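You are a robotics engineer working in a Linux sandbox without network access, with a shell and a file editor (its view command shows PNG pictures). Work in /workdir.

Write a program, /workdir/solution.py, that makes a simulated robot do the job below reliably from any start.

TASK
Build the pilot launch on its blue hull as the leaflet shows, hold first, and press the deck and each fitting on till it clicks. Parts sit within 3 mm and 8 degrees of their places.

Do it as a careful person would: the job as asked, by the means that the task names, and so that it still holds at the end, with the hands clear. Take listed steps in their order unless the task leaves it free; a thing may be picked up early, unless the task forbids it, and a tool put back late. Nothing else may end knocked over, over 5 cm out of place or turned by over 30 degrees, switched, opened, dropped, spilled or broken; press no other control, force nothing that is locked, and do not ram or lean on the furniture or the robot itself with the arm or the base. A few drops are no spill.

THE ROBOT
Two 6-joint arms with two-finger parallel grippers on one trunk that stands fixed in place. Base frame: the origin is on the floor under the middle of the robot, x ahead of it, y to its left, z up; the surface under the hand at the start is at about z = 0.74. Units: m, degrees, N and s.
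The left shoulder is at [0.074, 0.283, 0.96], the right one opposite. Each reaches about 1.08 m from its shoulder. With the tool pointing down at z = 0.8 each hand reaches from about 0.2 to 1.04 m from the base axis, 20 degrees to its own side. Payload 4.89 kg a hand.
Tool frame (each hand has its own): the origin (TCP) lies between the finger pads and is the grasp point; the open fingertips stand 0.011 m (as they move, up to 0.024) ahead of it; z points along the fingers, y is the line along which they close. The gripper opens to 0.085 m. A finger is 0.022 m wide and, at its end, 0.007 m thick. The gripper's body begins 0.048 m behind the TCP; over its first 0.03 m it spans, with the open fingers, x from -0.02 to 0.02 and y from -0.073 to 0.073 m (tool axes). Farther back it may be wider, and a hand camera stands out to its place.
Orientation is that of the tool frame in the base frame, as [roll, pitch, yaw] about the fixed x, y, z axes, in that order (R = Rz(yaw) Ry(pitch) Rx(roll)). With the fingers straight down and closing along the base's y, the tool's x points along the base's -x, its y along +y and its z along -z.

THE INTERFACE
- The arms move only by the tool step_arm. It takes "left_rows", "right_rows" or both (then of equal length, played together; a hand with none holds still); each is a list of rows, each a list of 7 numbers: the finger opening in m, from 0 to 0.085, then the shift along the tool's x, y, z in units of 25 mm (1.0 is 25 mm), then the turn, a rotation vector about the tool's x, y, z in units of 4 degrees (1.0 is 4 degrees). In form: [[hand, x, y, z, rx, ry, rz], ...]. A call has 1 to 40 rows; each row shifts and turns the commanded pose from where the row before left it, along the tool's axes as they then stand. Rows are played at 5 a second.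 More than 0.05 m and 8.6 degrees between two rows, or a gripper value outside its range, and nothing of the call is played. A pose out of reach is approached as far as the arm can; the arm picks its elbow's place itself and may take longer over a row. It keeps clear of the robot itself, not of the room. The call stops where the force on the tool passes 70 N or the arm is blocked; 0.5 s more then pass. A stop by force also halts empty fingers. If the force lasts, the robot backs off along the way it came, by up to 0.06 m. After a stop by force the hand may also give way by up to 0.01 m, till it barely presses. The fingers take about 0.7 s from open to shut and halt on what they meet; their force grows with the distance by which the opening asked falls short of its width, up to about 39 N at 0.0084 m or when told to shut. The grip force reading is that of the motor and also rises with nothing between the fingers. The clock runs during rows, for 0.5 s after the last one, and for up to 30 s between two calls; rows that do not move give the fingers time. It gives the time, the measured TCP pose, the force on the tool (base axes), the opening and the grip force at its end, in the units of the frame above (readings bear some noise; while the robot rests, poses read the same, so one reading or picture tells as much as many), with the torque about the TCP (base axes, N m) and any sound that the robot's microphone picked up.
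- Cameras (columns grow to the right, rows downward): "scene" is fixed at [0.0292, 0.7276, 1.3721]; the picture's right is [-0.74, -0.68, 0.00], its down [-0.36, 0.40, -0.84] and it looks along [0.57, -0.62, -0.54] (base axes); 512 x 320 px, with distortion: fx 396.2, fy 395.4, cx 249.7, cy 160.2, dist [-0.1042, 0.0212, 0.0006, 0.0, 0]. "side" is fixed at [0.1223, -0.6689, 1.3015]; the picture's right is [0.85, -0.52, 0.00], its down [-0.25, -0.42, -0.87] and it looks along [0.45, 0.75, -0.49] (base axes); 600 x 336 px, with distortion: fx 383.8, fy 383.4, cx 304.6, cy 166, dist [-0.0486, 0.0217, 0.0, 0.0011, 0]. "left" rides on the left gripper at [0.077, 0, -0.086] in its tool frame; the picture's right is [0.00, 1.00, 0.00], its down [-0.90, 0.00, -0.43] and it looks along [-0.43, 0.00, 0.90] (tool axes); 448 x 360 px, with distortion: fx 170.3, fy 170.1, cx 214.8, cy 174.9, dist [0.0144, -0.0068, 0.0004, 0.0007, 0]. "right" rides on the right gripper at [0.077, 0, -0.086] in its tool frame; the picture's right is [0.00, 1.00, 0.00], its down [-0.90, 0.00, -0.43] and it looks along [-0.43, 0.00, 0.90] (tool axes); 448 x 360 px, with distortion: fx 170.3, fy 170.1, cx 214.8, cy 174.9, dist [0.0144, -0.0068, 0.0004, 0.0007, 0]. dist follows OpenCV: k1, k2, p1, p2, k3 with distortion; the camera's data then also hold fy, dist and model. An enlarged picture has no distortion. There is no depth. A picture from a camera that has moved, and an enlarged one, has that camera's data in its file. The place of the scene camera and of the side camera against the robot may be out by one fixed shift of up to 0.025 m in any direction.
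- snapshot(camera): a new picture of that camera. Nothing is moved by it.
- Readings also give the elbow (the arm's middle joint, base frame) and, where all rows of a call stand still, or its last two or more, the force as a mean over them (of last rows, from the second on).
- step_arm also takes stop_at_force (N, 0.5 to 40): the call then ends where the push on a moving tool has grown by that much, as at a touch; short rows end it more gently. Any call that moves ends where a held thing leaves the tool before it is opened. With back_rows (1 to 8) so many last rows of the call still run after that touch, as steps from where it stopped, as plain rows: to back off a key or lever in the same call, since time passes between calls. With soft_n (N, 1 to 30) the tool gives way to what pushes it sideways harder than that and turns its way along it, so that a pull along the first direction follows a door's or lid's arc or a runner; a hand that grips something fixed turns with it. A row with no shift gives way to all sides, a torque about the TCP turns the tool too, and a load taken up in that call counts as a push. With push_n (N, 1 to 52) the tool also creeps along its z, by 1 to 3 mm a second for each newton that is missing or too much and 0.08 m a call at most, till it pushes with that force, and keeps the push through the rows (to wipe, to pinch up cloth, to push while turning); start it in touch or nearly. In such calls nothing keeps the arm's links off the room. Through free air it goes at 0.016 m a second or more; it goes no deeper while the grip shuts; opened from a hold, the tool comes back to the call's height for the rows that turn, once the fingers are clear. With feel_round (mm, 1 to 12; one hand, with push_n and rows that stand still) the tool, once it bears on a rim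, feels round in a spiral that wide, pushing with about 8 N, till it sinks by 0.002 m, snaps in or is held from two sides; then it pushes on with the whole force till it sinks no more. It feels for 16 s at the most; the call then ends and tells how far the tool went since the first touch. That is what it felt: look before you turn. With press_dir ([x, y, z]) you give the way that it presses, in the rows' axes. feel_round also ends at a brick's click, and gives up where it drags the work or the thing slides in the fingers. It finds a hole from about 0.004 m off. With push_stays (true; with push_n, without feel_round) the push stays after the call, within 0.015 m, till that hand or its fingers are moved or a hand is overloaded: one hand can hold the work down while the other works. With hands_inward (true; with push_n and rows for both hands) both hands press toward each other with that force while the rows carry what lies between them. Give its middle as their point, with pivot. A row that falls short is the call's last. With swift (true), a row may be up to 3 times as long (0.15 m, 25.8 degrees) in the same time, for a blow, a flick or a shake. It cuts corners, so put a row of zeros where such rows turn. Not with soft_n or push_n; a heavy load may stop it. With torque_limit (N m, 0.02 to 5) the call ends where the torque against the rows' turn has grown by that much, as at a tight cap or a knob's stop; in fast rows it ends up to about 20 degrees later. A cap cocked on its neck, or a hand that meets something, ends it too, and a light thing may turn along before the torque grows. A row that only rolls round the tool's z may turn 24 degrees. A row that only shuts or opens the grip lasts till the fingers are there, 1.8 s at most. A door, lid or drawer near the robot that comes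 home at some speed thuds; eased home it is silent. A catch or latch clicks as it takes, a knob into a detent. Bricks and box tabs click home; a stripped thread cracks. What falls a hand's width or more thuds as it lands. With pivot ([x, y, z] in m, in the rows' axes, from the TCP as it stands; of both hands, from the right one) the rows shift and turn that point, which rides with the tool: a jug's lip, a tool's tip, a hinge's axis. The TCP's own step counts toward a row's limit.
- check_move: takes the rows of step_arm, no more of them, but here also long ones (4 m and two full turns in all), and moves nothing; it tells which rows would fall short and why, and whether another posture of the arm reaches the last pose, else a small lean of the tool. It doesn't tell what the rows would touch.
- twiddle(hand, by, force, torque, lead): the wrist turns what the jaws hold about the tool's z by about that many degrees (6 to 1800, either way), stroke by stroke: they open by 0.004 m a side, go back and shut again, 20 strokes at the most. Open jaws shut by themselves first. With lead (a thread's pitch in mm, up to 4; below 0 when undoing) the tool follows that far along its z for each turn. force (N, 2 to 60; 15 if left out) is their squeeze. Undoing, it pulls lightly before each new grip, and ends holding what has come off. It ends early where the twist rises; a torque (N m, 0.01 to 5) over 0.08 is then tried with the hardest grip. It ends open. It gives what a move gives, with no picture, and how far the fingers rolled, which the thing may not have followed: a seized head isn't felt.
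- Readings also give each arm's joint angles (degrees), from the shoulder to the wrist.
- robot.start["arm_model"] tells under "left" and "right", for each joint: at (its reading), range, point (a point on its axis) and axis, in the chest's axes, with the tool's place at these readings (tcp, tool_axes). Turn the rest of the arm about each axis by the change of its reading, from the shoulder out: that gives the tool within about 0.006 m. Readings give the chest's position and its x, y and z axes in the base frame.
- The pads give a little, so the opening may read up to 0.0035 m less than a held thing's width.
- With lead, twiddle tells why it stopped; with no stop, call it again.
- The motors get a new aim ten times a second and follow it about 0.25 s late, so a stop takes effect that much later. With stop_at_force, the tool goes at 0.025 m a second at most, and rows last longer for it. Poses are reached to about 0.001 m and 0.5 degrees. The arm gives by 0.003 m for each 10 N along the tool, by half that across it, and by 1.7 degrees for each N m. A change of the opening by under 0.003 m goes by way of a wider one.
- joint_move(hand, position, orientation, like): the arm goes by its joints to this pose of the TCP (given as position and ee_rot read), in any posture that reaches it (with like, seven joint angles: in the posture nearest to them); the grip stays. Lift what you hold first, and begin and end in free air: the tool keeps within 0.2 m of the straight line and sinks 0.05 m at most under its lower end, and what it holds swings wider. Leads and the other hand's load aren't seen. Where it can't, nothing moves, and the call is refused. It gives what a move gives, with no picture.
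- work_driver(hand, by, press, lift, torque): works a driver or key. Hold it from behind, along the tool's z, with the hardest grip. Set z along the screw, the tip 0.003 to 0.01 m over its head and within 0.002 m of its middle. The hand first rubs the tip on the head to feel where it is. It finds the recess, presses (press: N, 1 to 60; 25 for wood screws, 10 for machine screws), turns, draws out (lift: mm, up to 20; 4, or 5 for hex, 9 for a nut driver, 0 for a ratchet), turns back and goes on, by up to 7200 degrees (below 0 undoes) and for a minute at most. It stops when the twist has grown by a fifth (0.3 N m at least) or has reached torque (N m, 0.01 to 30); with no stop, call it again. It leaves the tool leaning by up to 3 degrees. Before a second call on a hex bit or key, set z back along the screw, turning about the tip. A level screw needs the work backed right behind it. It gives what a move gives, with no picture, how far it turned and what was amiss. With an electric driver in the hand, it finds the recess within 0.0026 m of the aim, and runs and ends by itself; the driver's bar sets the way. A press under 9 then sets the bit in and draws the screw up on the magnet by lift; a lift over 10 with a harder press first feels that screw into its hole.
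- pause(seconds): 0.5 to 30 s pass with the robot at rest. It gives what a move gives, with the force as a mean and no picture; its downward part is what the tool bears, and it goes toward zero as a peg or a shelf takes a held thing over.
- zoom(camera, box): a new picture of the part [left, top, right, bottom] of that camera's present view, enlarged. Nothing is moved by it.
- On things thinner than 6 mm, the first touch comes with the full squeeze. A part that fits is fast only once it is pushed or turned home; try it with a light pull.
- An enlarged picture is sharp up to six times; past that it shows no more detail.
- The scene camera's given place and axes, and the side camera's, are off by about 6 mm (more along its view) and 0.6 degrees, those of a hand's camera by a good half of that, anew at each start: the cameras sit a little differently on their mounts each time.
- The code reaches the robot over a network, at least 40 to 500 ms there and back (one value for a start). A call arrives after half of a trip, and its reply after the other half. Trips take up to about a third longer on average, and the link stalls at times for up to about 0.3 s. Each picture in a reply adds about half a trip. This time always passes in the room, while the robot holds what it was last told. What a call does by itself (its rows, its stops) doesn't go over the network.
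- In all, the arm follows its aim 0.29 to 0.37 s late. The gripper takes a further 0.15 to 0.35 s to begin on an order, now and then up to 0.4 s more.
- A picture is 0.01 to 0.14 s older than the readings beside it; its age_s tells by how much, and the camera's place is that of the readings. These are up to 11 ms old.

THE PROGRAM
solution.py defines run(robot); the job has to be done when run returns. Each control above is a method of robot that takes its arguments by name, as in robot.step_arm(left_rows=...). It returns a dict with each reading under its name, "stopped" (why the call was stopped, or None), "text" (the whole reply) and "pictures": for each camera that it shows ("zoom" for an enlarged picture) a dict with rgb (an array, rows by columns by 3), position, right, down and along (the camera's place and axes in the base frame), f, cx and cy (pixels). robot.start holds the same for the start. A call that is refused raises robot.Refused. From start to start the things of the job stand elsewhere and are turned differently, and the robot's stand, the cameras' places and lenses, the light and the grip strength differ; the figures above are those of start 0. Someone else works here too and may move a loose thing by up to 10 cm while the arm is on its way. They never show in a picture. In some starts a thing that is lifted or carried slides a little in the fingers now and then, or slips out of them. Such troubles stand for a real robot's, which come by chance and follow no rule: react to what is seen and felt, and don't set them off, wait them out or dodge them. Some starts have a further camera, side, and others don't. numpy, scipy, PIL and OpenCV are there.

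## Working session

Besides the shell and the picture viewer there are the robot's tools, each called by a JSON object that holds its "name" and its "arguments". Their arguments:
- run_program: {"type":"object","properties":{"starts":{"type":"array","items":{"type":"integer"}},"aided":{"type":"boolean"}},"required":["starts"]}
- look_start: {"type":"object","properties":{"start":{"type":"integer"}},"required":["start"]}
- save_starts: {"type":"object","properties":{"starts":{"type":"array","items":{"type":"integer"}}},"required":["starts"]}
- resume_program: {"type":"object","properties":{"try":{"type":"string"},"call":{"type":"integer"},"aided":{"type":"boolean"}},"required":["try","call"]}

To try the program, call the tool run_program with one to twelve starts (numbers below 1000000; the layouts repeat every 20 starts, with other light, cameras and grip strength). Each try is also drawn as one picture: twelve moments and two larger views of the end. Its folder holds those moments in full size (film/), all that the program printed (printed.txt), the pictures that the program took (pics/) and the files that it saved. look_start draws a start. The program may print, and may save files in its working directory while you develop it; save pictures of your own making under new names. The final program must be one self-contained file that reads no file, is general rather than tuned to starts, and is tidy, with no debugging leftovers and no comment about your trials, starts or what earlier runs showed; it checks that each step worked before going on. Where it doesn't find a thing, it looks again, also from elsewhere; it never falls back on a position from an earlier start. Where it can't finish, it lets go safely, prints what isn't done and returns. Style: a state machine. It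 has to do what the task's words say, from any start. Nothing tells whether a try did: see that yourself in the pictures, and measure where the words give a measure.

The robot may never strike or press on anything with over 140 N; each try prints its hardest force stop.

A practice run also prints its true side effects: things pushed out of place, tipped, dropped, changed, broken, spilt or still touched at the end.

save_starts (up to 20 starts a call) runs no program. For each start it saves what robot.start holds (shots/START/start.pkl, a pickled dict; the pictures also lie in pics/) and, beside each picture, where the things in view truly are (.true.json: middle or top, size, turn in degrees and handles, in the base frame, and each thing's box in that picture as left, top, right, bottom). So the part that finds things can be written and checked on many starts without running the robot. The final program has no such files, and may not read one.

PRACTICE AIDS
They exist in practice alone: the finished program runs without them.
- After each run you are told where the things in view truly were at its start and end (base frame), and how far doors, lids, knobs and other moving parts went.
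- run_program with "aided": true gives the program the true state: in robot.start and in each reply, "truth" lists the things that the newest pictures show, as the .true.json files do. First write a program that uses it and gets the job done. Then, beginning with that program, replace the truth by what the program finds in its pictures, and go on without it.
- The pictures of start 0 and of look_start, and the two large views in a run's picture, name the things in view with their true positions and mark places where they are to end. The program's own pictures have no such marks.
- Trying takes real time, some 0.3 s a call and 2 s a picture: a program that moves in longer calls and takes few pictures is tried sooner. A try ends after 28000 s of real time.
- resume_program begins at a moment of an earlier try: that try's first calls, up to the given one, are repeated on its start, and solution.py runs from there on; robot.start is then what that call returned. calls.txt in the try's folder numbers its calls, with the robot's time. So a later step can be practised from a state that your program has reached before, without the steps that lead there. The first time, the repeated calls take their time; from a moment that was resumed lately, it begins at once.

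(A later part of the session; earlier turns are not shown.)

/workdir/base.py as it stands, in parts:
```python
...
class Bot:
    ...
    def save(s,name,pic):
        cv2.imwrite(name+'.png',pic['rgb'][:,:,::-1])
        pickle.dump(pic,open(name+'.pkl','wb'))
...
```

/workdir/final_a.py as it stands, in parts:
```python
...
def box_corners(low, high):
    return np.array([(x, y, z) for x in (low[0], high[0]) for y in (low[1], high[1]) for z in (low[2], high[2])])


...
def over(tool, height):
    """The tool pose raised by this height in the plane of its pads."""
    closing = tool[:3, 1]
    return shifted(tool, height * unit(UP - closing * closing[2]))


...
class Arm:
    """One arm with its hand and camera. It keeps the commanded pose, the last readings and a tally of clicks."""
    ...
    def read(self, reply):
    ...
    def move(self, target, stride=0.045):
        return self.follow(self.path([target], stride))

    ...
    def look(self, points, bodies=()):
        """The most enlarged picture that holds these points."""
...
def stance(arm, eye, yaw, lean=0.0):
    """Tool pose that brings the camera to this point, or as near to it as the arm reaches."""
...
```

```bash
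cd /workdir; sed -n 1603,2117p solution.py
```

```text
class Builder:
    """The state machine. Each state is a method that does one step, checks it and returns the next state."""

    def __init__(self, robot):
        self.robot = robot
        self.arms = [Arm(robot, hand) for hand in HANDS]
        self.places = [(kind, pose(np.array(seat) * MM)) for kind in KIT for seat in sorted(kind.seats)]
        self.high_looks = list(HIGH_LOOKS)
        self.hull = self.leaflet = self.table = self.trouble = None
        self.albums, self.wides, self.tiles = [], [], []
        self.loose, self.fitted = [], []
        self.leads, self.examined, self.to_press = [], [], []
        self.lead = self.plan = self.grasp_view = self.grasp_gap = None
        self.holding = False
        self.tries = self.searches = self.presses = self.clicks_before = self.latched_before = 0

    def run(self):
        state = self.find_hull
        while state:
            try:
                state = state()
            except self.robot.Refused as refusal:
                state = self.report if self.trouble else self.give_up(f"a call was refused ({refusal})")

    # What is known of the table and the boat

    @property
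    def seated(self):
        """The part whose turn it is, as it will sit on the boat."""
        kind, seat = self.places[0]
        return Thing(kind, self.hull @ seat)

    def fixtures(self):
        return [(shape, frame) for shape, frame in ((HULL, self.hull), (LEAFLET, self.leaflet)) if frame is not None]

    def bodies(self, without=None):
        things = [thing for thing in self.loose + self.fitted if thing is not without]
        return self.fixtures() + [thing.body for thing in things]

    def bearers(self):
        """The fitted parts that will carry the next one, from the top down."""
        return [thing for thing in reversed(self.fitted) if thing.kind.clicks and thing.carries(self.seated)]

    def missing(self):
        return list((Counter(kind for kind, _ in self.places) - Counter(thing.kind for thing in self.loose)).elements())

    def spots_for(self, thing, relief):
        return free_spots(thing.kind.shape, relief, self.table, (self.arms[0].base[0] + 0.45, 0))

    def clicks(self):
        return sum(arm.clicks for arm in self.arms)

    def latched(self):
        """How many catches hold, going by the clicks and pops that were heard."""
        return sum(arm.clicks - arm.pops for arm in self.arms)

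    def open_catches(self):
        return sum(thing.kind.clicks for thing in self.fitted) - self.latched()

    def height_over_goal(self):
        return self.plan.arm.tool[2, 3] - (self.plan.goal @ self.plan.hold)[2, 3]

    def is_home(self):
        if self.plan.thing.kind.clicks:
            return self.latched() > self.latched_before and self.height_over_goal() < 3 * SEATED
        return self.height_over_goal() < SEATED and self.plan.arm.force[2] > 1

    def has_lost_part(self):
        arm = self.plan.arm
        return "left the tool" in str(arm.stopped) or arm.gap < EMPTY_GAP

    # Moves that several states share

    def travel(self, arm, target, load=NO_LOAD):
        """Takes the hand over everything to the target, or to a safe height above it; tells whether it arrived."""
        for other in self.arms:
            if other is not arm and not self.park(other):
                return False
        relief = Relief(self.bodies())
        route = relief.route(arm, relief.raised(arm, target, load), load, 0.025 if len(load) else 0.04)
        return route is not None and arm.follow(route)

    def park(self, arm):
        if apart(arm.tool, arm.rest)[0] < 0.03:
            return True
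        route = Relief(self.bodies()).route(arm, arm.rest, NO_LOAD, 0.04) if self.fixtures() else None
        return arm.follow(route or arm.path([arm.rest], 0.04))

    def look_round(self, arm, middle):
        """Four overlapping pictures of the table round this point."""
        return [arm.look(middle + (x, y, 0) + box_corners((-0.11, -0.09, 0), (0.11, 0.09, 0)), self.bodies())
                for x in (-0.075, 0.075) for y in (-0.06, 0.06)]

    def look_at(self, arm, thing, margin):
        return arm.look(surroundings(thing, margin), self.bodies(thing))

    def come_near(self, arm, target):
        """Lowers the tool, ever more slowly, to just over the target; tells whether it got there freely."""
        for height, stride in ((0.022, 0.005), (0.012, 0.0015)):
            if arm.tool[2, 3] - target[2, 3] > height + 0.002 and not arm.lower(target, [height], stride, 4):
                return False
        for _ in range(3):
            if not arm.lower(target, [0.009], 0.001, 2.5):
                return False
            if np.linalg.norm((target - arm.tool)[:2, 3]) < 0.5 * MM:
                break
        return True

    def press(self, thing, forces):
        """Presses on a part with the fingertips, harder and harder till it clicks; tells whether it felt seated."""
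        pressing = plan_pressing(self.arms, thing, Relief(self.bodies()))
        if not pressing:
            return False
        arm, tool, arm.opening = pressing
        if not self.travel(arm, tool):
            return False
        clicks, felt = self.clicks(), False
        if self.come_near(arm, tool):
            for force in forces:
                felt = not arm.lower(tool, [-0.005], 0.00025, force) or self.clicks() > clicks
                if not felt or self.clicks() > clicks:
                    break
        height = arm.tool[2, 3] - tool[2, 3]
        arm.trim()
        arm.rise(0.03)
        return felt and height < (SEATED if thing.kind.clicks else FLUSH)

    def push_side(self, arm, tool):
        """Pushes down at a slant on the side of a part, harder and harder till it clicks."""
        arm.opening, clicks = 0, self.clicks()
        if self.travel(arm, backed(tool, 0.03)) and arm.move(backed(tool, 0.03), 0.02):
            arm.play(arm.path([backed(tool, 0.009)], 0.002), stop_at_force=3)
            for force in PRESSES[:4]:
                arm.trim()
                if self.clicks() == clicks:
                    arm.play(arm.path([backed(tool, -0.005)], 0.0004), stop_at_force=force)
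            arm.trim()
            arm.move(backed(tool, 0.03), 0.01)

    def let_go(self):
        arm = self.plan.arm
        if np.linalg.norm(arm.force) > 2:
            arm.bear(0.5)
        arm.set_fingers(max(self.plan.width, arm.gap) + RELEASE_PLAY)
        arm.trim()
        arm.rise(Thing(self.plan.thing.kind, arm.tool @ inverse(self.plan.hold)).height + 0.02)
        self.holding = False

    def give_up(self, trouble):
        self.trouble = trouble
        return self.set_aside if self.holding else self.withdraw

    def look_for(self, point, *guesses):
        """Lists where to seek a part: at the guesses, round this point, on its seat, then all over boat and table."""
        relief, on_boat = Relief(self.bodies()), carry(self.hull, np.outer(range(-130, 131, 65), (MM, 0, 0)))
        on_boat[:, 2] = relief.under(on_boat)
        stations = [self.hull[:3, 3] + (x, side * y, 0) for side in (1, -1) for x, y in STATIONS]
        farther = [*[(place, (self.examine, Thing(self.seated.kind, pose(place)))) for place in on_boat],
                   *[(place, (self.sweep, place)) for place in stations]]
        farther.sort(key=lambda lead: np.linalg.norm((lead[0] - point)[:2]))
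        self.leads = [*[(self.examine, guess) for guess in guesses], (self.sweep, np.append(point[:2], TABLE)),
                      (self.examine, self.seated), *[lead for _, lead in farther]]
        self.examined = []
        return self.withdraw if self.trouble else self.choose

    # States: finding hull and parts

    def find_hull(self):
        pictures = self.robot.start["pictures"]
        self.hull = spot_hull([View(pictures[arm.hand], arm.tool, arm.mount, [(gripper(arm.gap), arm.tool)])
                               for arm in self.arms])
        return self.look_for_hull if self.hull is None else self.tour

    def look_for_hull(self):
        if not self.high_looks:
            return self.give_up("the hull wasn't found")
        (x, y, z), views, self.hull = self.high_looks.pop(0), [], None
        for arm, other in (self.arms, self.arms[::-1]):
            self.park(other)
            arm.move(stance(arm, np.array([x, arm.side * y, TABLE + z]), 0, 15))
            views.append(arm.look(box_corners((0.3, -0.8, TABLE), (1.2, 0.8, TABLE))))
        self.hull = spot_hull(views)
        return self.look_for_hull if self.hull is None else self.tour

    def tour(self):
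        """Each hand takes pictures of the hull from all sides, and of its half of the table."""
        self.albums, self.wides, self.tiles = [], [], []
        for arm, other in (self.arms, self.arms[::-1]):
            if not self.park(other):
                return self.give_up(f"the {other.hand} arm is blocked")
            album, wides, mirror = [], [], np.array([1, arm.side, 1])
            for offset, yaw, lean in HULL_LOOKS:
                arm.move(stance(arm, self.hull[:3, 3] + mirror * offset, arm.side * yaw, lean))
                album += [arm.look(carry(self.hull, end)) for end in HULL_ENDS]
            for station in STATIONS:
                middle = self.hull[:3, 3] + mirror * (*station, 0)
                arm.move(stance(arm, middle + mirror * (0, -0.04, 0.40), 90 * arm.side))
                wides.append(arm.look(middle + box_corners((-0.19, -0.16, 0), (0.19, 0.16, 0))))
                self.tiles += [(arm, view) for view in self.look_round(arm, middle)]
            arm.tint = wood_tint(wides)
            self.albums.append(album + wides)
            self.wides += [(arm, view) for view in wides]
        return self.measure_hull

    def measure_hull(self):
        hull, mounts, met = calibrate(self.albums, self.hull)
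        if met < 0.6:
            return self.look_for_hull
        self.hull = hull
        for arm, mount in zip(self.arms, mounts):
            arm.mount = mount
        return self.survey

    def survey(self):
        """Finds the leaflet and the parts in the pictures of the tour."""
        for arm, view in self.wides + self.tiles:
            view.frame, view.bodies[1:] = view.tool @ CAMERA @ arm.mount, self.fixtures()
        self.leaflet = spot_leaflet([Colours(view, arm.tint) for arm, view in self.wides], self.hull)
        found, bare = [], Relief([])
        for arm, view in self.tiles:
            view.bodies[1:] = self.fixtures()
            colours = Colours(view, arm.tint)
            found += [thing for kind in KIT for thing in colours.candidates(kind, np.eye(3), bare)]
        self.loose = sort_out(found, self.missing(), self.hull, 0.3)
        self.table = np.array([*carry(self.hull, HULL.corners)[:, :2], *[thing.middle[:2] for thing in self.loose]])
        return self.look_for(self.hull[:3, 3])

    def sweep(self):
        """Looks down on the table round a point for anything like the missing parts, lying in any way."""
        arm = self.arms[int(self.lead[1] < 0)]
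        arm.opening = OPEN
        offset, least, _ = SEARCHES[self.searches]
        if self.travel(arm, stance(arm, self.lead + offset, 0)):
            pictures = [Colours(view, arm.tint) for view in self.look_round(arm, self.lead)]
            relief = Relief(self.bodies())
            found = [thing for colours, kind in product(pictures, dict.fromkeys(self.missing()))
                     for rest in rests(kind) for thing in colours.candidates(kind, rest, relief)
                     if not any(old.kind is kind and np.linalg.norm(old.middle - thing.middle) < 0.02
                                for old in self.examined)]
            self.leads[:0] = [(self.examine, thing) for thing in sort_out(found, 3 * self.missing(), self.hull, least)]
        return self.choose

    def examine(self):
        """Looks closely from all round whether a missing part is near the lead, and how it lies."""
        guess, views = self.lead, []
        if guess.kind not in self.missing():
            return self.choose
        arm, reach = self.arms[int(guess.middle[1] < 0)], guess.kind.shape.radius + 0.04
        arm.opening = OPEN
        for yaw in arm.bearing(guess.middle) + np.array([-135, -45, 45, 135]):
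            if self.travel(arm, stance(arm, guess.middle + turn([0, 0, yaw]) @ (-0.13, 0, 0.24), yaw)):
                views.append(arm.look(guess.middle + reach * np.vstack([np.eye(3), -np.eye(3)]), self.bodies()))
        thing = views and locate(views, arm.tint, guess, Relief(self.bodies()), SEARCHES[self.searches][-1])
        self.examined.append(guess)
        if thing and not any(map(thing.overlaps, self.fitted)):
            rivals = list(filter(thing.overlaps, self.loose))
            if not any(rival.kind is thing.kind or is_there(views, arm.tint, rival) for rival in rivals):
                self.loose = [other for other in self.loose if other not in rivals]
                self.loose.append(Thing(thing.kind, thing.frame, failed_picks=guess.failed_picks))
        return self.choose

    # States: taking a part

    def choose(self):
        """Seeks what is missing first; then takes up the next part, a fallen one of its kind before the others."""
        if self.missing() and self.leads:
            state, self.lead = self.leads.pop(0)
            return state
        kind = self.seated.kind
        things = [thing for thing in self.loose if thing.kind is kind]
        if not things:
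            self.searches += 1
            if self.searches == len(SEARCHES):
                return self.give_up(f"the {kind.name} wasn't found")
            return self.look_for(self.hull[:3, 3])
        self.tries += 1
        if self.tries > TRIES_PER_PART:
            return self.give_up(f"the {kind.name} wouldn't go in place")
        if self.presses < 3 and any(thing.sits_on(self.seated.frame) for thing in things):
            return self.press_on
        self.lead = min(things, key=lambda thing: (thing.upright and thing.bottom < TABLE + MM,
                                                   carry(inverse(self.hull), thing.middle)[0]))
        self.plan = self.plan_for(self.lead)
        return self.approach if self.plan else self.drag

    def plan_for(self, thing):
        """Straight to its seat if it surely stands upright, which of a plain block shows only on the table."""
        relief = Relief(self.bodies(thing))
        upright = thing.upright and (thing.bottom < TABLE + MM or not thing.kind.plain)
        return (upright and plan_fitting(self.arms, thing, self.seated.frame, relief)
                or plan_relay(self.arms, thing, relief, self.spots_for(thing, relief)))

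    def drag(self):
        """Draws a part that the fingers can't get round a little way off under the fingertips, and looks again."""
        thing = self.lead
        dragging = plan_dragging(self.arms, thing, Relief(self.bodies(thing)), self.tries - 1)
        if dragging:
            arm, tool, shift = dragging
            arm.opening = 0
            if self.travel(arm, tool) and self.come_near(arm, tool) and not arm.lower(tool, [-0.006], 0.0005, 1.5):
                arm.play(arm.path([shifted(arm.aim, shift)], 0.0015), push_n=2.5)
                arm.trim()
            arm.rise(0.03)
        self.loose.remove(thing)
        return self.look_for(thing.middle, thing)

    def approach(self):
        """Goes over the part and looks whether, and exactly where, it is there."""
        arm, thing = self.plan.arm, self.plan.thing
        pick = thing.frame @ self.plan.hold
        arm.opening = self.plan.width + self.plan.play
        if not self.travel(arm, lookout(pick)):
            thing.failed_picks.append(pick)
            return self.choose
        frame = pinpoint(self.look_at(arm, thing, 0.015), arm.tint, thing)
        if frame is None:
            self.loose.remove(thing)
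            return self.look_for(thing.middle)
        thing.frame = frame
        self.plan = self.plan_for(thing)
        if not self.plan or self.plan.arm is not arm:
            return self.choose
        distance, angle = apart(pick, frame @ self.plan.hold)
        return self.reach_down if distance < 0.012 and angle < 16 else self.choose

    def reach_down(self):
        """Brings the open fingers round the part and, unless it is hidden, looks whether it stands between them."""
        plan, arm, thing = self.plan, self.plan.arm, self.plan.thing
        pick, clear = thing.frame @ plan.hold, thing.height + 0.004
        arm.opening = plan.width + plan.play
        if arm.move(over(pick, clear + 0.004), 0.02) and all(arm.lower(pick, [h], 0.004, 4) for h in (clear, 0)):
            view = self.look_at(arm, thing, 0.006)
            if not view.shows(pick[None, :3, 3]).any():
                return self.grasp
            match = fit_resting(view, thing, 0.004)
            pick = match.thing.frame @ plan.hold
            distance, angle = apart(pick, arm.tool)
            if match.met > 0.42 and distance < 0.005 and angle < 5:
                thing.frame = match.thing.frame
                if distance > 0.002:
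                    arm.lower(pose(pick[:3, 3], arm.aim[:3, :3]), [0], 0.001, 4)
                return self.grasp
        arm.rise(clear + 0.01)
        return self.miss_pick

    def grasp(self):
        plan, arm, thing = self.plan, self.plan.arm, self.plan.thing
        arm.set_fingers(0)
        if not (plan.width - 0.004 if plan.to_seat else plan.width / 2) < arm.gap < plan.width + 0.004:
            self.let_go()
            return self.miss_pick
        self.grasp_view, self.grasp_gap = self.look_at(arm, thing, 0.006), arm.gap
        match = fit_resting(self.grasp_view, thing, 0.0015)
        plan.hold = hold_once_shut(plan.hold, arm.tool, (match.thing if match.met > 0.5 else thing).frame)
        self.loose.remove(thing)
        self.holding = True
        return self.carry_over if plan.to_seat else self.draw_out

    def miss_pick(self):
        """Notes a pick that failed. After every other one the part is examined anew."""
        thing = self.plan.thing
        thing.failed_picks.append(thing.frame @ self.plan.hold)
        if len(thing.failed_picks) % 2:
            return self.choose
        self.loose.remove(thing)
        return self.look_for(thing.middle, thing)

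    def draw_out(self):
        """Gently draws a part out of its corner, along the fingers; one that sticks is let go."""
        arm, thing = self.plan.arm, self.plan.thing
        free = arm.play(arm.path([backed(arm.aim, 0.025)], 0.004), stop_at_force=8)
        if self.has_lost_part():
            return self.lose_part
        if free:
            return self.carry_over
        self.let_go()
        thing.failed_picks.append(thing.frame @ self.plan.hold)
        return self.look_for(thing.middle, thing)

    def carry_over(self):
        plan = self.plan
        load = carry(inverse(plan.hold), cloud(plan.thing.kind.shape))
        arrived = self.travel(plan.arm, plan.goal @ plan.hold, load)
        if self.has_lost_part():
            return self.lose_part
        if not plan.to_seat:
            return self.set_down
        return self.check_hold if arrived else self.set_aside

    def check_hold(self):
        """Looks whether the part still sits in the fingers as it was taken, and allows for its sliding down."""
        plan, arm = self.plan, self.plan.arm
        then, now = (Thing(plan.thing.kind, tool @ inverse(plan.hold)) for tool in (self.grasp_view.tool, arm.tool))
        slide, agreement = slide_between(self.grasp_view, self.look_at(arm, now, 0.006), then)
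        if agreement < 0.2 or abs(arm.gap - self.grasp_gap) > 1.5 * MM:
            return self.set_aside
        plan.hold = inverse(shifted(now.frame, -slide * UP)) @ arm.tool
        return self.insert

    def set_aside(self):
        """Takes the part to a free spot, or else back to where it was, to be taken afresh."""
        plan, kind, relief = self.plan, self.plan.thing.kind, Relief(self.bodies())
        _, frame = min(ways_down(kind, plan.hold, plan.width), key=by_cost, default=(0, np.eye(4)))
        spots = self.spots_for(plan.thing, relief)
        _, goal = best_stand(plan.arm, kind.shape, plan.hold, plan.width, frame, relief, spots)
        plan.goal, plan.to_seat = plan.thing.frame if goal is None else goal, False
        return self.carry_over

    def set_down(self):
        plan, arm = self.plan, self.plan.arm
        goal = plan.goal @ plan.hold
        if np.linalg.norm((goal - arm.tool)[:2, 3]) > 0.015:
            goal = pose((*arm.tool[:2, 3], goal[2, 3]), arm.tool[:3, :3])
        if self.come_near(arm, goal):
            arm.lower(goal, [-MM], 0.0007, 2)
        thing = Thing(plan.thing.kind, goal @ inverse(plan.hold))
        self.let_go()
        return self.look_for(thing.middle, thing)

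    def lose_part(self):
        """Makes sure that the fingers are empty before the search begins."""
        arm = self.plan.arm
        arm.rise(0.04)
        self.holding = arm.gap > EMPTY_GAP
        return self.set_aside if self.holding else self.look_for(arm.tool[:3, 3])

    # States: fitting a part

    def insert(self):
        """Presses a part into the hull. Onto another part it is only started, as the arm could pull that one loose."""
        plan, arm = self.plan, self.plan.arm
        goal, on_part = plan.goal @ plan.hold, bool(self.bearers())
        if self.come_near(arm, goal):
            if on_part:
                arm.lower(goal, [ON_STUD], 0.0005, 1.2)
            else:
                arm.lower(goal, [-0.002], 0.0007, 2.5)
                for force in np.linspace(3, 7, 12):
                    if not (self.is_home() or self.has_lost_part() or self.height_over_goal() < -2 * SEATED):
                        arm.bear(force)
        if self.has_lost_part():
            return self.lose_part
        highest = ON_STUD + 1.5 * MM if on_part else 2 * SEATED
        return self.release if self.height_over_goal() < highest else self.back_off

    def back_off(self):
        self.plan.arm.trim()
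        self.plan.arm.rise(0.02)
        return self.lose_part if self.has_lost_part() else self.set_aside

    def release(self):
        self.let_go()
        self.loose.append(self.seated)
        self.presses = 0
        clicked = self.seated.kind.clicks and self.latched() > self.latched_before
        return self.book if clicked else self.press_on

    def press_on(self):
        """Presses the part home with the fingertips; of one that doesn't click they only feel the height."""
        seated = self.seated
        felt = self.press(seated, PRESSES[:4 + self.presses] if seated.kind.clicks else PRESSES[:1])
        self.presses += 1
        if felt and (self.clicks() > self.clicks_before or not seated.kind.clicks):
            return self.book
        self.take_off_list(seated)
        return self.look_for(seated.middle, seated)

    def take_off_list(self, seated):
        self.loose = [thing for thing in self.loose if not (thing.kind is seated.kind and thing.sits_on(seated.frame))]

    def book(self):
        """Counts the part as fitted. In case a catch has popped, it notes what carries the part and stands near it."""
        last = self.seated
        stack = [*self.bearers(), last]
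        others = sorted((thing for thing in self.fitted if thing.kind.clicks and thing not in stack),
                        key=lambda thing: np.linalg.norm(thing.middle - last.middle))
        self.to_press = stack + others + stack
        self.take_off_list(last)
        self.fitted.append(last)
        self.places.pop(0)
        return self.check_catches

    def check_catches(self):
        if self.open_catches() > 0 and self.to_press:
            return self.press_again
        self.tries = self.searches = self.presses = 0
        self.clicks_before, self.latched_before = self.clicks(), self.latched()
        return self.choose if self.places else self.withdraw

    def press_again(self):
        thing, relief = self.to_press.pop(0), Relief(self.bodies())
        if plan_pressing(self.arms, thing, relief):
            self.press(thing, PRESSES[:4])
        elif pushing := plan_side_push(self.arms, thing, relief):
            self.push_side(*pushing)
        return self.check_catches

    # States: the end

    def withdraw(self):
        for arm in self.arms:
            self.park(arm)
        return self.report

    def report(self):
        if self.places:
            print(f"Not done, as {self.trouble}:", ", ".join(kind.name for kind, _ in self.places))
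        elif self.open_catches() > 0:
            print("Not done: every part is in place, but a catch has popped and wouldn't click again.")
        else:
            print("The pilot launch is built.")


def run(robot):
    Builder(robot).run()
```

```bash
cd /workdir; cat > /tmp/mont31.py <<'E'
from PIL import Image, ImageDraw
import glob
W,H=480,300
m=Image.new('RGB',(W*3,H*4))
for i,s in enumerate(range(57,69)):
    f=sorted(glob.glob(f'runs/031_start{s}/film/*.png'))[-1]
    im=Image.open(f).convert('RGB').resize((W,H),Image.LANCZOS)
    ImageDraw.Draw(im).text((4,4),str(s),fill='yellow')
    m.paste(im,((i%3)*W,(i//3)*H))
m.save('/tmp/m31.png')
E
python3 /tmp/mont31.py
```

```text
(no output)
```

View /tmp/m31.png

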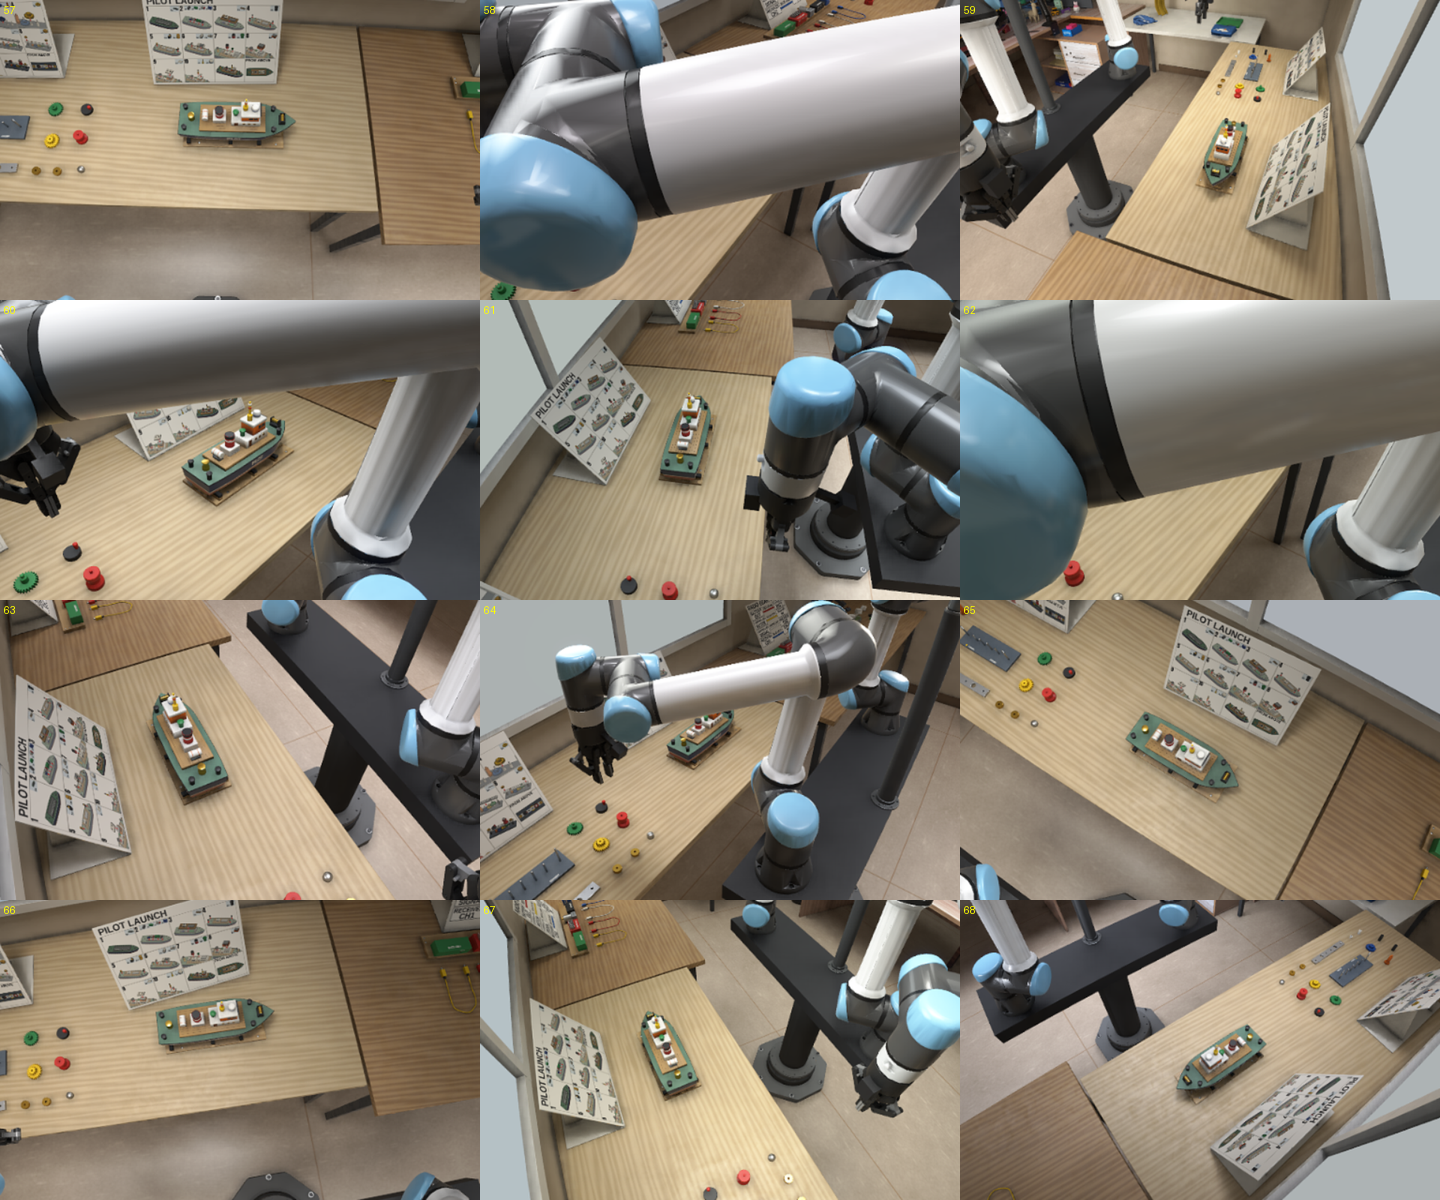

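```bash
cd /workdir; cat > /tmp/mont31b.py <<'E'
from PIL import Image, ImageDraw
import glob
c={57:(238,118),59:(265,150),60:(235,150),61:(208,135),63:(190,145),65:(222,150),66:(215,122),67:(190,150),68:(262,160)}
S=440
m=Image.new('RGB',(S*3,S*3))
for i,(s,(x,y)) in enumerate(c.items()):
    f=sorted(glob.glob(f'runs/031_start{s}/film/*.png'))[-1]
    x,y=x*4/3,y*4/3
    im=Image.open(f).convert('RGB').crop((int(x-85),int(y-85),int(x+85),int(y+85))).resize((S,S),Image.LANCZOS)
    ImageDraw.Draw(im).text((4,4),str(s),fill='red')
    m.paste(im,((i%3)*S,(i//3)*S))
m.save('/tmp/m31b.png')
m=Image.new('RGB',(1280,1200))
for i,s in enumerate((58,62,64)):
    m.paste(Image.open(f'runs/031_start{s}/film.png').crop((0,600,1280,1000)),(0,400*i))
m.save('/tmp/m31c.png')
E
python3 /tmp/mont31b.py
```

```text
(no output)
```

View /tmp/m31b.png

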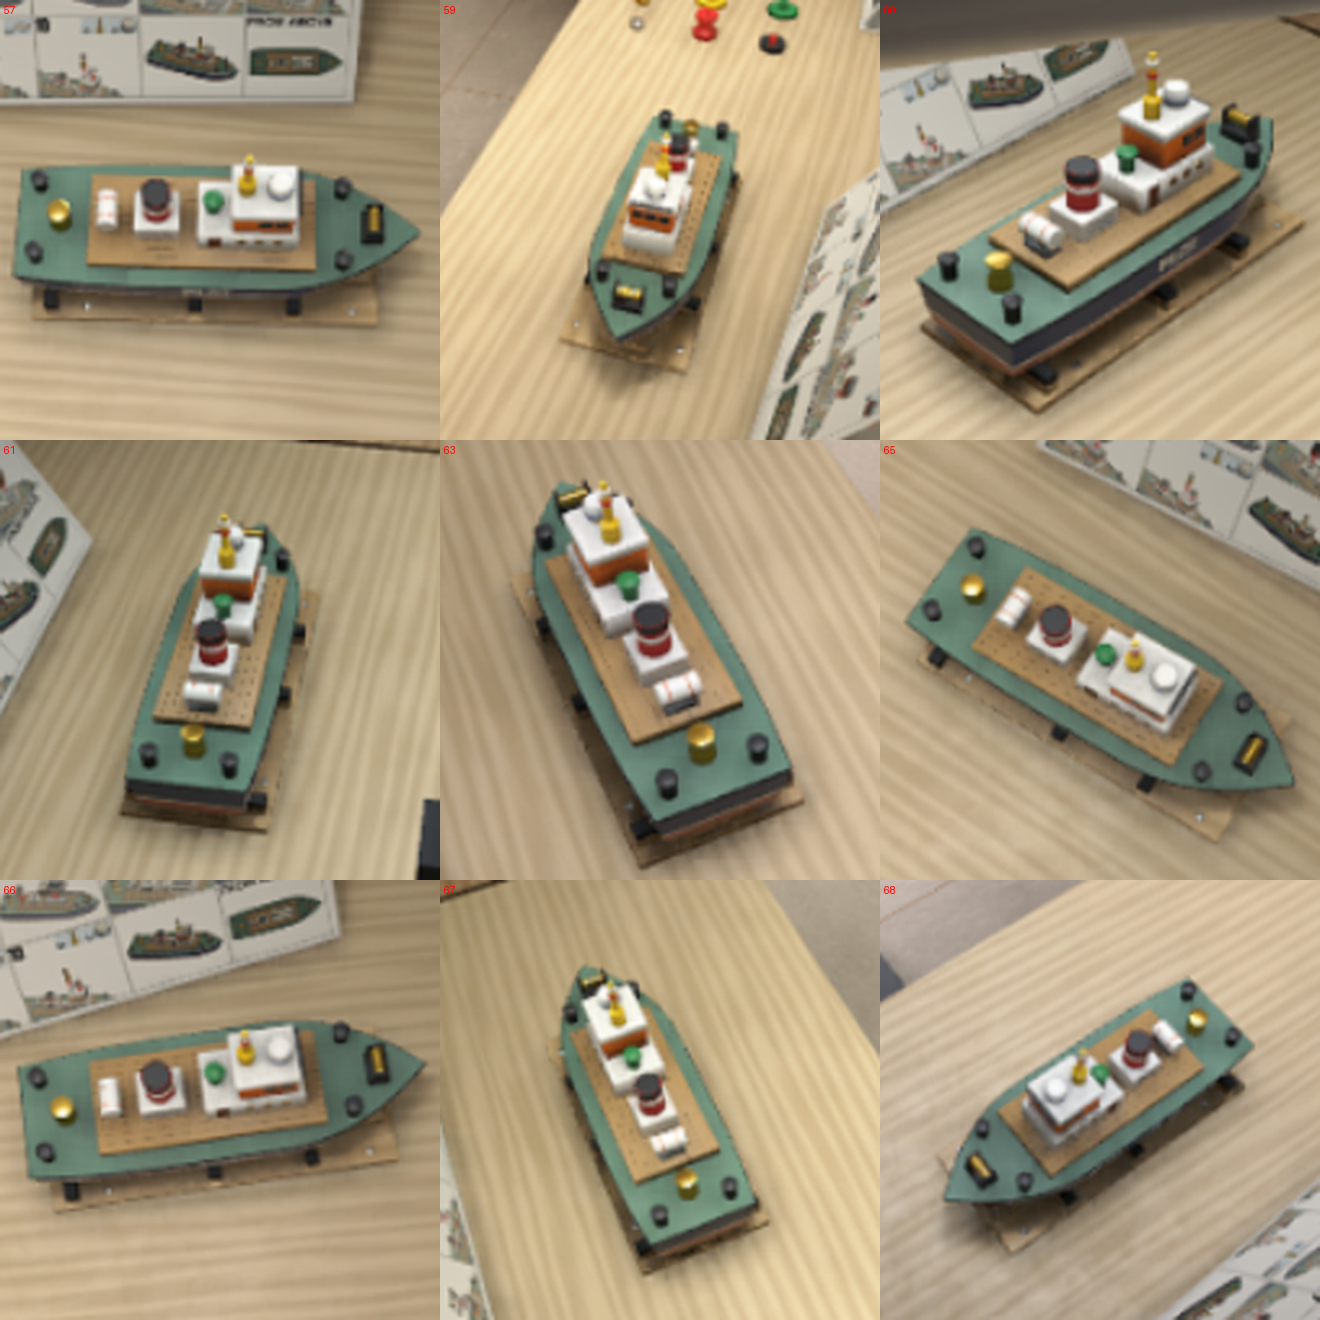

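View /tmp/m31c.png

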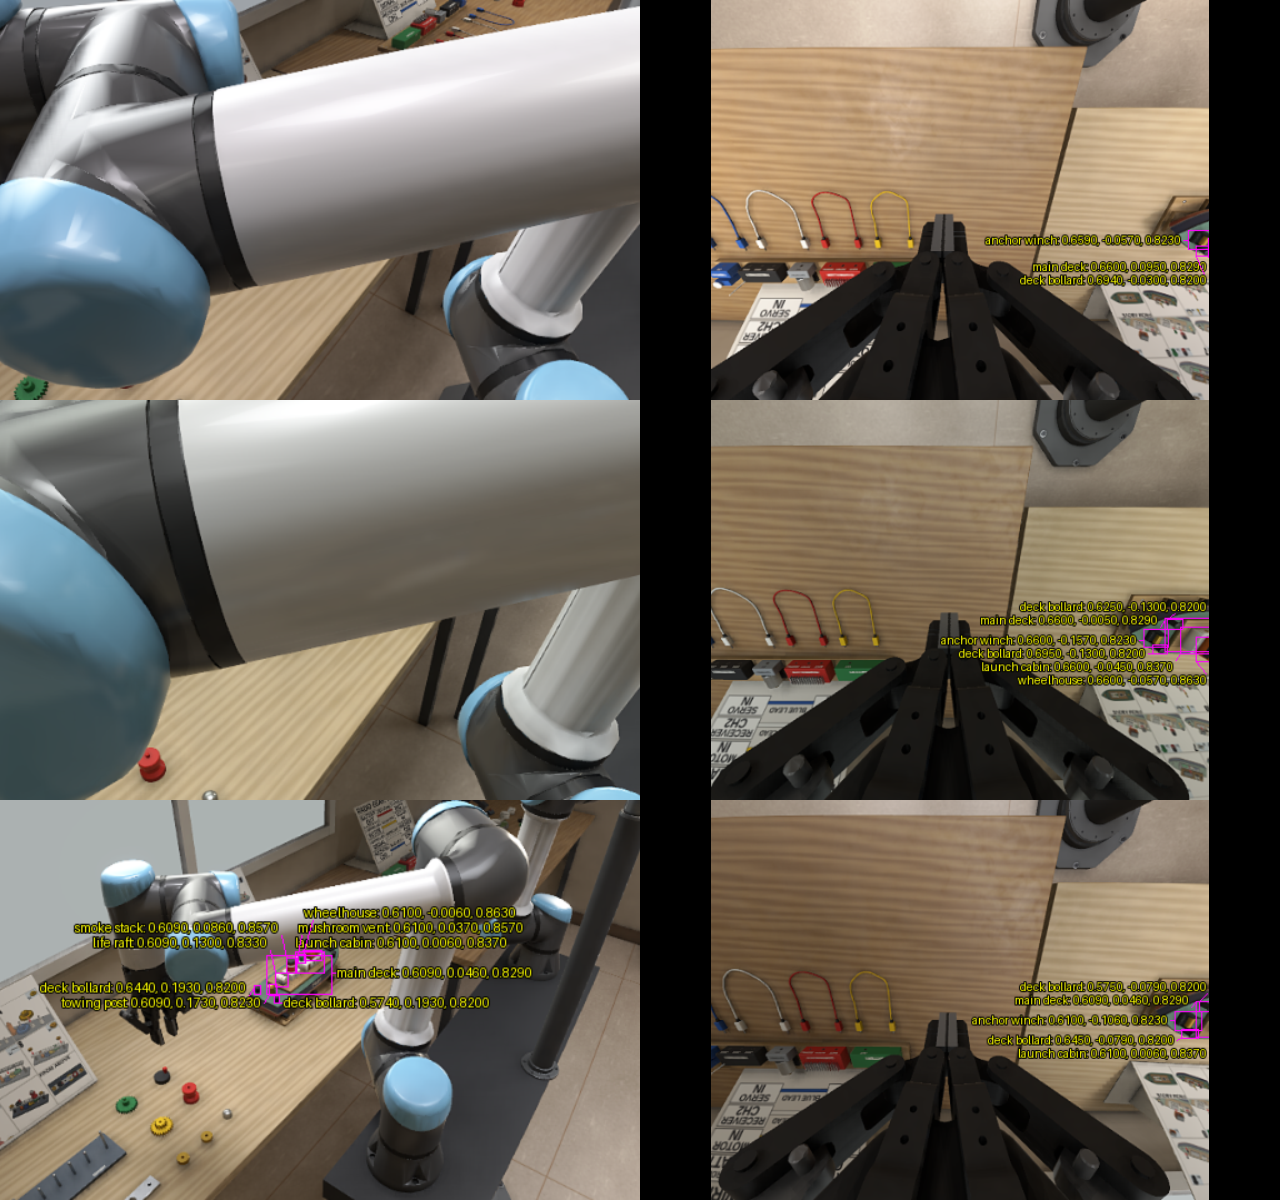

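```bash
cd /workdir; sed -n 495,700p solution.py; for s in 58 62 64; do tail -1 runs/031_start$s/calls.txt; done; cat mk.sh
```

```text
def tilt_and_yaw(frame):
    axis = np.cross(-UP, frame[:3, 2])
    tilt = unit(axis) * np.degrees(np.arccos(np.clip(-frame[2, 2], -1, 1)))
    return tilt, yaw_of(turn(-tilt) @ frame[:3, :3] @ DOWN)


class Arm:
    """One arm with its hand and camera. It keeps the commanded pose, the last readings and a tally of clicks."""

    def __init__(self, robot, hand):
        self.robot, self.hand = robot, hand
        self.side = 1 if hand == "left" else -1
        self.base = np.add(robot.start["chest position"], robot.start["arm_model"][hand]["point"][0])
        self.rest = tool_at(self.base + (0.40, 0.20 * self.side, 0.12))
        lens = robot.start["pictures"][hand]
        self.focal, self.centre = lens["f"], np.array([lens["cx"], lens["cy"]])
        self.size = np.array(lens["rgb"].shape[1::-1])
        self.mount, self.tint = np.eye(4), None
        self.clicks = self.pops = 0
        self.read(robot.start)
        self.aim, self.opening = self.tool, OPEN

    def read(self, reply):
        hand = self.hand
        axes = Rotation.from_euler("xyz", reply[f"{hand}_ee_rot"], degrees=True).as_matrix()
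        self.tool = pose(reply[f"{hand}_position"], axes)
        self.gap = reply[f"{hand}_finger_gap"]
        self.force = np.array(reply.get(f"{hand}_mean force") or reply[f"{hand}_contact_force"])
        self.stopped = reply.get("stopped")
        self.listen(reply)

    def listen(self, reply):
        sounds = str(reply.get("heard"))
        self.clicks += sounds.count("snap")
        self.pops += sounds.count("pop")

    def bearing(self, wrist):
        """Direction of the arm's plane when the wrist is at this point."""
        x, y = wrist[:2] - self.base[:2]
        return np.degrees(np.arctan2(y, x) + self.side * np.arcsin(0.134 / max(np.hypot(x, y), 0.2)))

    def roll(self, frame):
        wrist = carry(frame, (0, 0, -0.242))
        return wrap(tilt_and_yaw(frame)[1] - self.bearing(wrist))

    def wrist_joints(self, frame):
        """The wrist's two corners at this tool pose, and the level axes along and across the arm's plane."""
        wrist = carry(frame, (0, 0, -0.242))
        outward, sideways, _ = turn([0, 0, self.bearing(wrist)]).T
        return wrist, wrist - 0.1 * unit(np.cross(frame[:3, 2], sideways)), outward, sideways

    def forearm(self, frame):
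        """Points under the wrist and the near half of the forearm at this tool pose."""
        wrist, corner, outward, sideways = self.wrist_joints(frame)
        end = corner + 0.134 * self.side * sideways
        joints = [wrist, corner, end, end - 0.3 * outward]
        line = np.vstack([np.linspace(a, b, 8) for a, b in zip(joints, joints[1:])])
        return np.vstack([line + 0.055 * (way - UP) for way in (outward, -outward, sideways, -sideways)])

    def slack(self, frame):
        """How much reach is to spare at this tool pose; below zero the arm can't take it."""
        wrist, corner, outward, _ = self.wrist_joints(frame)
        stretch = np.hypot((corner - self.base) @ outward, corner[2] - self.base[2])
        cramped = min(wrist[0] - 0.26, (frame[:3, 3] - self.base) @ outward - 0.24)
        return min(0.805 - stretch, cramped, 0.005 * (165 - abs(self.roll(frame))))

    def leg(self, start, end, stride):
        """Poses along a straight line; the wrist rolls the way that keeps it off its stops."""
        (tilt_a, _), (tilt_b, _) = tilt_and_yaw(start), tilt_and_yaw(end)
        roll_a, roll_b = self.roll(start), self.roll(end)

        def between(share):
            position = start[:3, 3] + share * (end[:3, 3] - start[:3, 3])
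            tilt = turn(tilt_a + share * (tilt_b - tilt_a))
            yaw = roll_a + share * (roll_b - roll_a) + self.bearing(position + 0.242 * tilt[:, 2])
            return pose(position, tilt @ turn([0, 0, yaw]) @ DOWN)

        count = max(1, int(np.ceil(apart(start, end)[0] / stride)))
        while True:
            poses = [between(share) for share in np.linspace(0, 1, count + 1)]
            if all(apart(a, b)[1] < 8.2 for a, b in zip(poses, poses[1:])):
                return poses[1:]
            count += 1

    def rows(self, start, poses):
        steps = [inverse(a) @ b for a, b in zip([start, *poses], poses)]
        return [[float(v) for v in (self.opening, *step[:3, 3] / 0.025, *turn_of(step[:3, :3]) / 4)]
                for step in steps]

    def trim(self):
        """Goes by the measured pose from here on. A turn within the wrist's play is left as it is."""
        within_play = apart(self.aim, self.tool)[1] < 0.5
        self.aim = pose(self.tool[:3, 3], (self.aim if within_play else self.tool)[:3, :3])

    def play(self, poses, **options):
        """Plays one row for each pose; tells whether all were played."""
        for first in range(0, len(poses), 40):
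            part = poses[first:first + 40]
            self.read(self.robot.step_arm(**{f"{self.hand}_rows": self.rows(self.aim, part)}, **options))
            self.aim = part[-1]
            if self.stopped:
                self.trim()
                return False
        return True

    def path(self, targets, stride):
        poses = [self.aim]
        for target in targets:
            poses += self.leg(poses[-1], target, stride)
        return poses[1:]

    def follow(self, poses):
        """Goes along these poses through free air and comes to rest; tells whether it arrived."""
        arrived = self.play(poses + poses[-1:] * 2)
        distance, angle = apart(self.tool, self.aim)
        self.trim()
        return arrived and distance < 0.012 and angle < 4

    def move(self, target, stride=0.045):
        return self.follow(self.path([target], stride))

    def rise(self, height):
        return self.move(over(self.aim, height), 0.012)

    def lower(self, target, heights, stride, force):
        """Comes down through these heights over the target; tells whether it got there without meeting this force."""
        self.trim()
        poses = self.path([over(target, height) for height in heights], stride)
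        return self.play(poses + poses[-1:], stop_at_force=force)

    def bear(self, force):
        """One small step towards bearing down with this force, giving way to a clear push from the side."""
        excess = self.force - force * UP
        excess[:2] *= np.linalg.norm(excess[:2]) > 1.5
        self.play([shifted(self.aim, (excess / STIFFNESS).clip(-MM, 3 * MM if force < 1 else MM))] * 3)

    def set_fingers(self, opening):
        self.opening = float(np.clip(opening, 0, OPEN))
        self.play([self.aim] * 2)

    def look(self, points, bodies=()):
        """The most enlarged picture that holds these points."""
        local = carry(inverse(self.tool @ CAMERA @ self.mount), points)
        pixels = self.centre + self.focal * local[:, :2] / np.maximum(local[:, 2:], 0.02)
        low, high = pixels.min(0).clip(0, self.size), pixels.max(0).clip(0, self.size)
        extent = self.size * np.clip(((high - low) / self.size).max(), 1 / 6, 1)
        corner = ((low + high - extent) / 2).clip(0, self.size - extent)
        reply = self.robot.zoom(camera=self.hand, box=[int(round(v)) for v in (*corner, *(corner + extent))])
        self.listen(reply)
        return View(reply["pictures"]["zoom"], self.tool, self.mount, [(gripper(self.gap), self.tool), *bodies])


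# ---------------------------------------------------------------- finding the hull

def greenness(rgb):
    red, green, blue = np.moveaxis(np.log(rgb.astype(np.float32) + 15), -1, 0)
    return green - 0.75 * red - 0.25 * blue


def spot_hull(views):
    """Rough pose of the hull from its green top in wide pictures, or None."""
    cell = 0.004
    xs, ys = np.arange(0.3, 1.1, cell), np.arange(-0.6, 0.6, cell)
    grid = np.stack([*np.meshgrid(xs, ys, indexing="ij"), np.full((len(xs), len(ys)), TABLE + 0.07)], -1)
    votes = np.zeros(grid.shape[:2], np.float32)
    for view in views:
        green = greenness(cv2.GaussianBlur(view.rgb, (0, 0), 0.8))
        green = np.tanh((green - np.median(green[:len(green) // 2]) - 0.17) / 0.05)
        votes += (cv2.remap(green, view.project(grid).astype(np.float32), None, cv2.INTER_LINEAR)
                  * view.shows(grid.reshape(-1, 3)).reshape(votes.shape))
    span = np.arange(-54, 55) * cell / MM
    patch = np.stack(np.meshgrid(span, span, indexing="ij"), -1)
    best, found = 0.15 * len(views), None
    for yaw in range(-180, 180, 3):
        x, y = np.moveaxis(patch @ turn([0, 0, yaw])[:2, :2], -1, 0)
        top = (np.abs(y) < np.interp(x, *np.transpose(HALF_BEAM), left=0, right=0)) & ((abs(x) > 98) | (abs(y) > 41))
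        match = cv2.filter2D(votes, -1, (top / top.sum()).astype(np.float32), borderType=cv2.BORDER_CONSTANT)
        i, j = np.unravel_index(match.argmax(), match.shape)
        if match[i, j] > best:
            best, found = match[i, j], pose((xs[i], ys[j], TABLE), yaw=yaw)
    return found


def stance(arm, eye, yaw, lean=0.0):
    """Tool pose that brings the camera to this point, or as near to it as the arm reaches."""
    frame = tool_at((0, 0, 0), yaw, lean)
    frame = shifted(frame, eye - carry(frame, CAMERA[:3, 3]))
    home = arm.base + (0.55, 0, 0) - frame[:3, 3]
    for share in np.arange(0, 1, 0.02):
        drawn_in = shifted(frame, share * home * (1, 1, 0))
        if arm.slack(drawn_in) > 0.003:
            break
    return drawn_in


HULL_LOOKS = [((-0.06, 0.04, 0.35), 0, 0), ((-0.01, 0.10, 0.31), -90, 0), ((-0.20, 0.04, 0.24), 0, 25),
              ((-0.01, 0.05, 0.26), 0, -20), ((-0.01, -0.02, 0.33), 90, 0)]
HULL_ENDS = [box_corners((0.085, -0.062, 0.07), (0.20, 0.062, 0.077)),
             box_corners((-0.175, -0.064, 0.07), (-0.08, 0.064, 0.077))]


def green_edges(view):
    """The view with only the borders of the hull's green left to see."""
    red, green, blue = np.moveaxis(cv2.GaussianBlur(view.rgb.astype(np.float32), (0, 0), 0.9), -1, 0)
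    excess = green - 0.75 * red - 0.25 * blue
    view = copy.copy(view)
551 1002.0 s step_arm
609 1204.6 s step_arm
658 1423.9 s step_arm
#!/bin/sh
cd /workdir
if [ "$1" = final ]; then cat src/*.py > solution.py; else cat src/*.py dev/log.py > solution.py; fi
python3 -c "import ast;ast.parse(open('solution.py').read())" && wc -l solution.py
```

```bash
cd /workdir; cat final_a.py > solution.py; cat >> solution.py <<'E'


def run(robot):
    arm = Arm(robot, "right")
    arm.read(robot.pause(seconds=0.5))
    middle = np.array([0.64, 0.03, 0.85])
    arm.move(over(arm.aim, 0.12))
    arm.move(stance(arm, np.array([0.47, -0.06, 1.22]), 0, 0))
    arm.look(middle + box_corners((-0.08, -0.2, -0.03), (0.08, 0.2, 0.08)))
    print("looked")
E
grep -n "arm_model\|pictures" final_a.py | head; ls runs/030_start55 runs/026* | head -30
```

```text
164:    """Solids in one frame, with the sample points that pictures are compared with."""
334:# ---------------------------------------------------------------- pictures
507:        self.base = np.add(robot.start["chest position"], robot.start["arm_model"][hand]["point"][0])
509:        lens = robot.start["pictures"][hand]
644:        return View(reply["pictures"]["zoom"], self.tool, self.mount, [(gripper(self.gap), self.tool), *bodies])
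655:    """Rough pose of the hull from its green top in wide pictures, or None."""
782:    """The commonest tint in one camera's pictures of the table."""
816:def spot_leaflet(pictures, hull):
822:    for colours in pictures:
1034:def likeness(pictures, shape, rotation, places):
runs/026_start33:
calls.txt
events.txt
film
film.png
fits.pkl
log.pkl
pics
printed.txt
solution.py
states.pkl

runs/030_start55:
calls.txt
cycles.txt
events.txt
film
film.png
fits.pkl
log.pkl
printed.txt
solution.py
states.pkl
```

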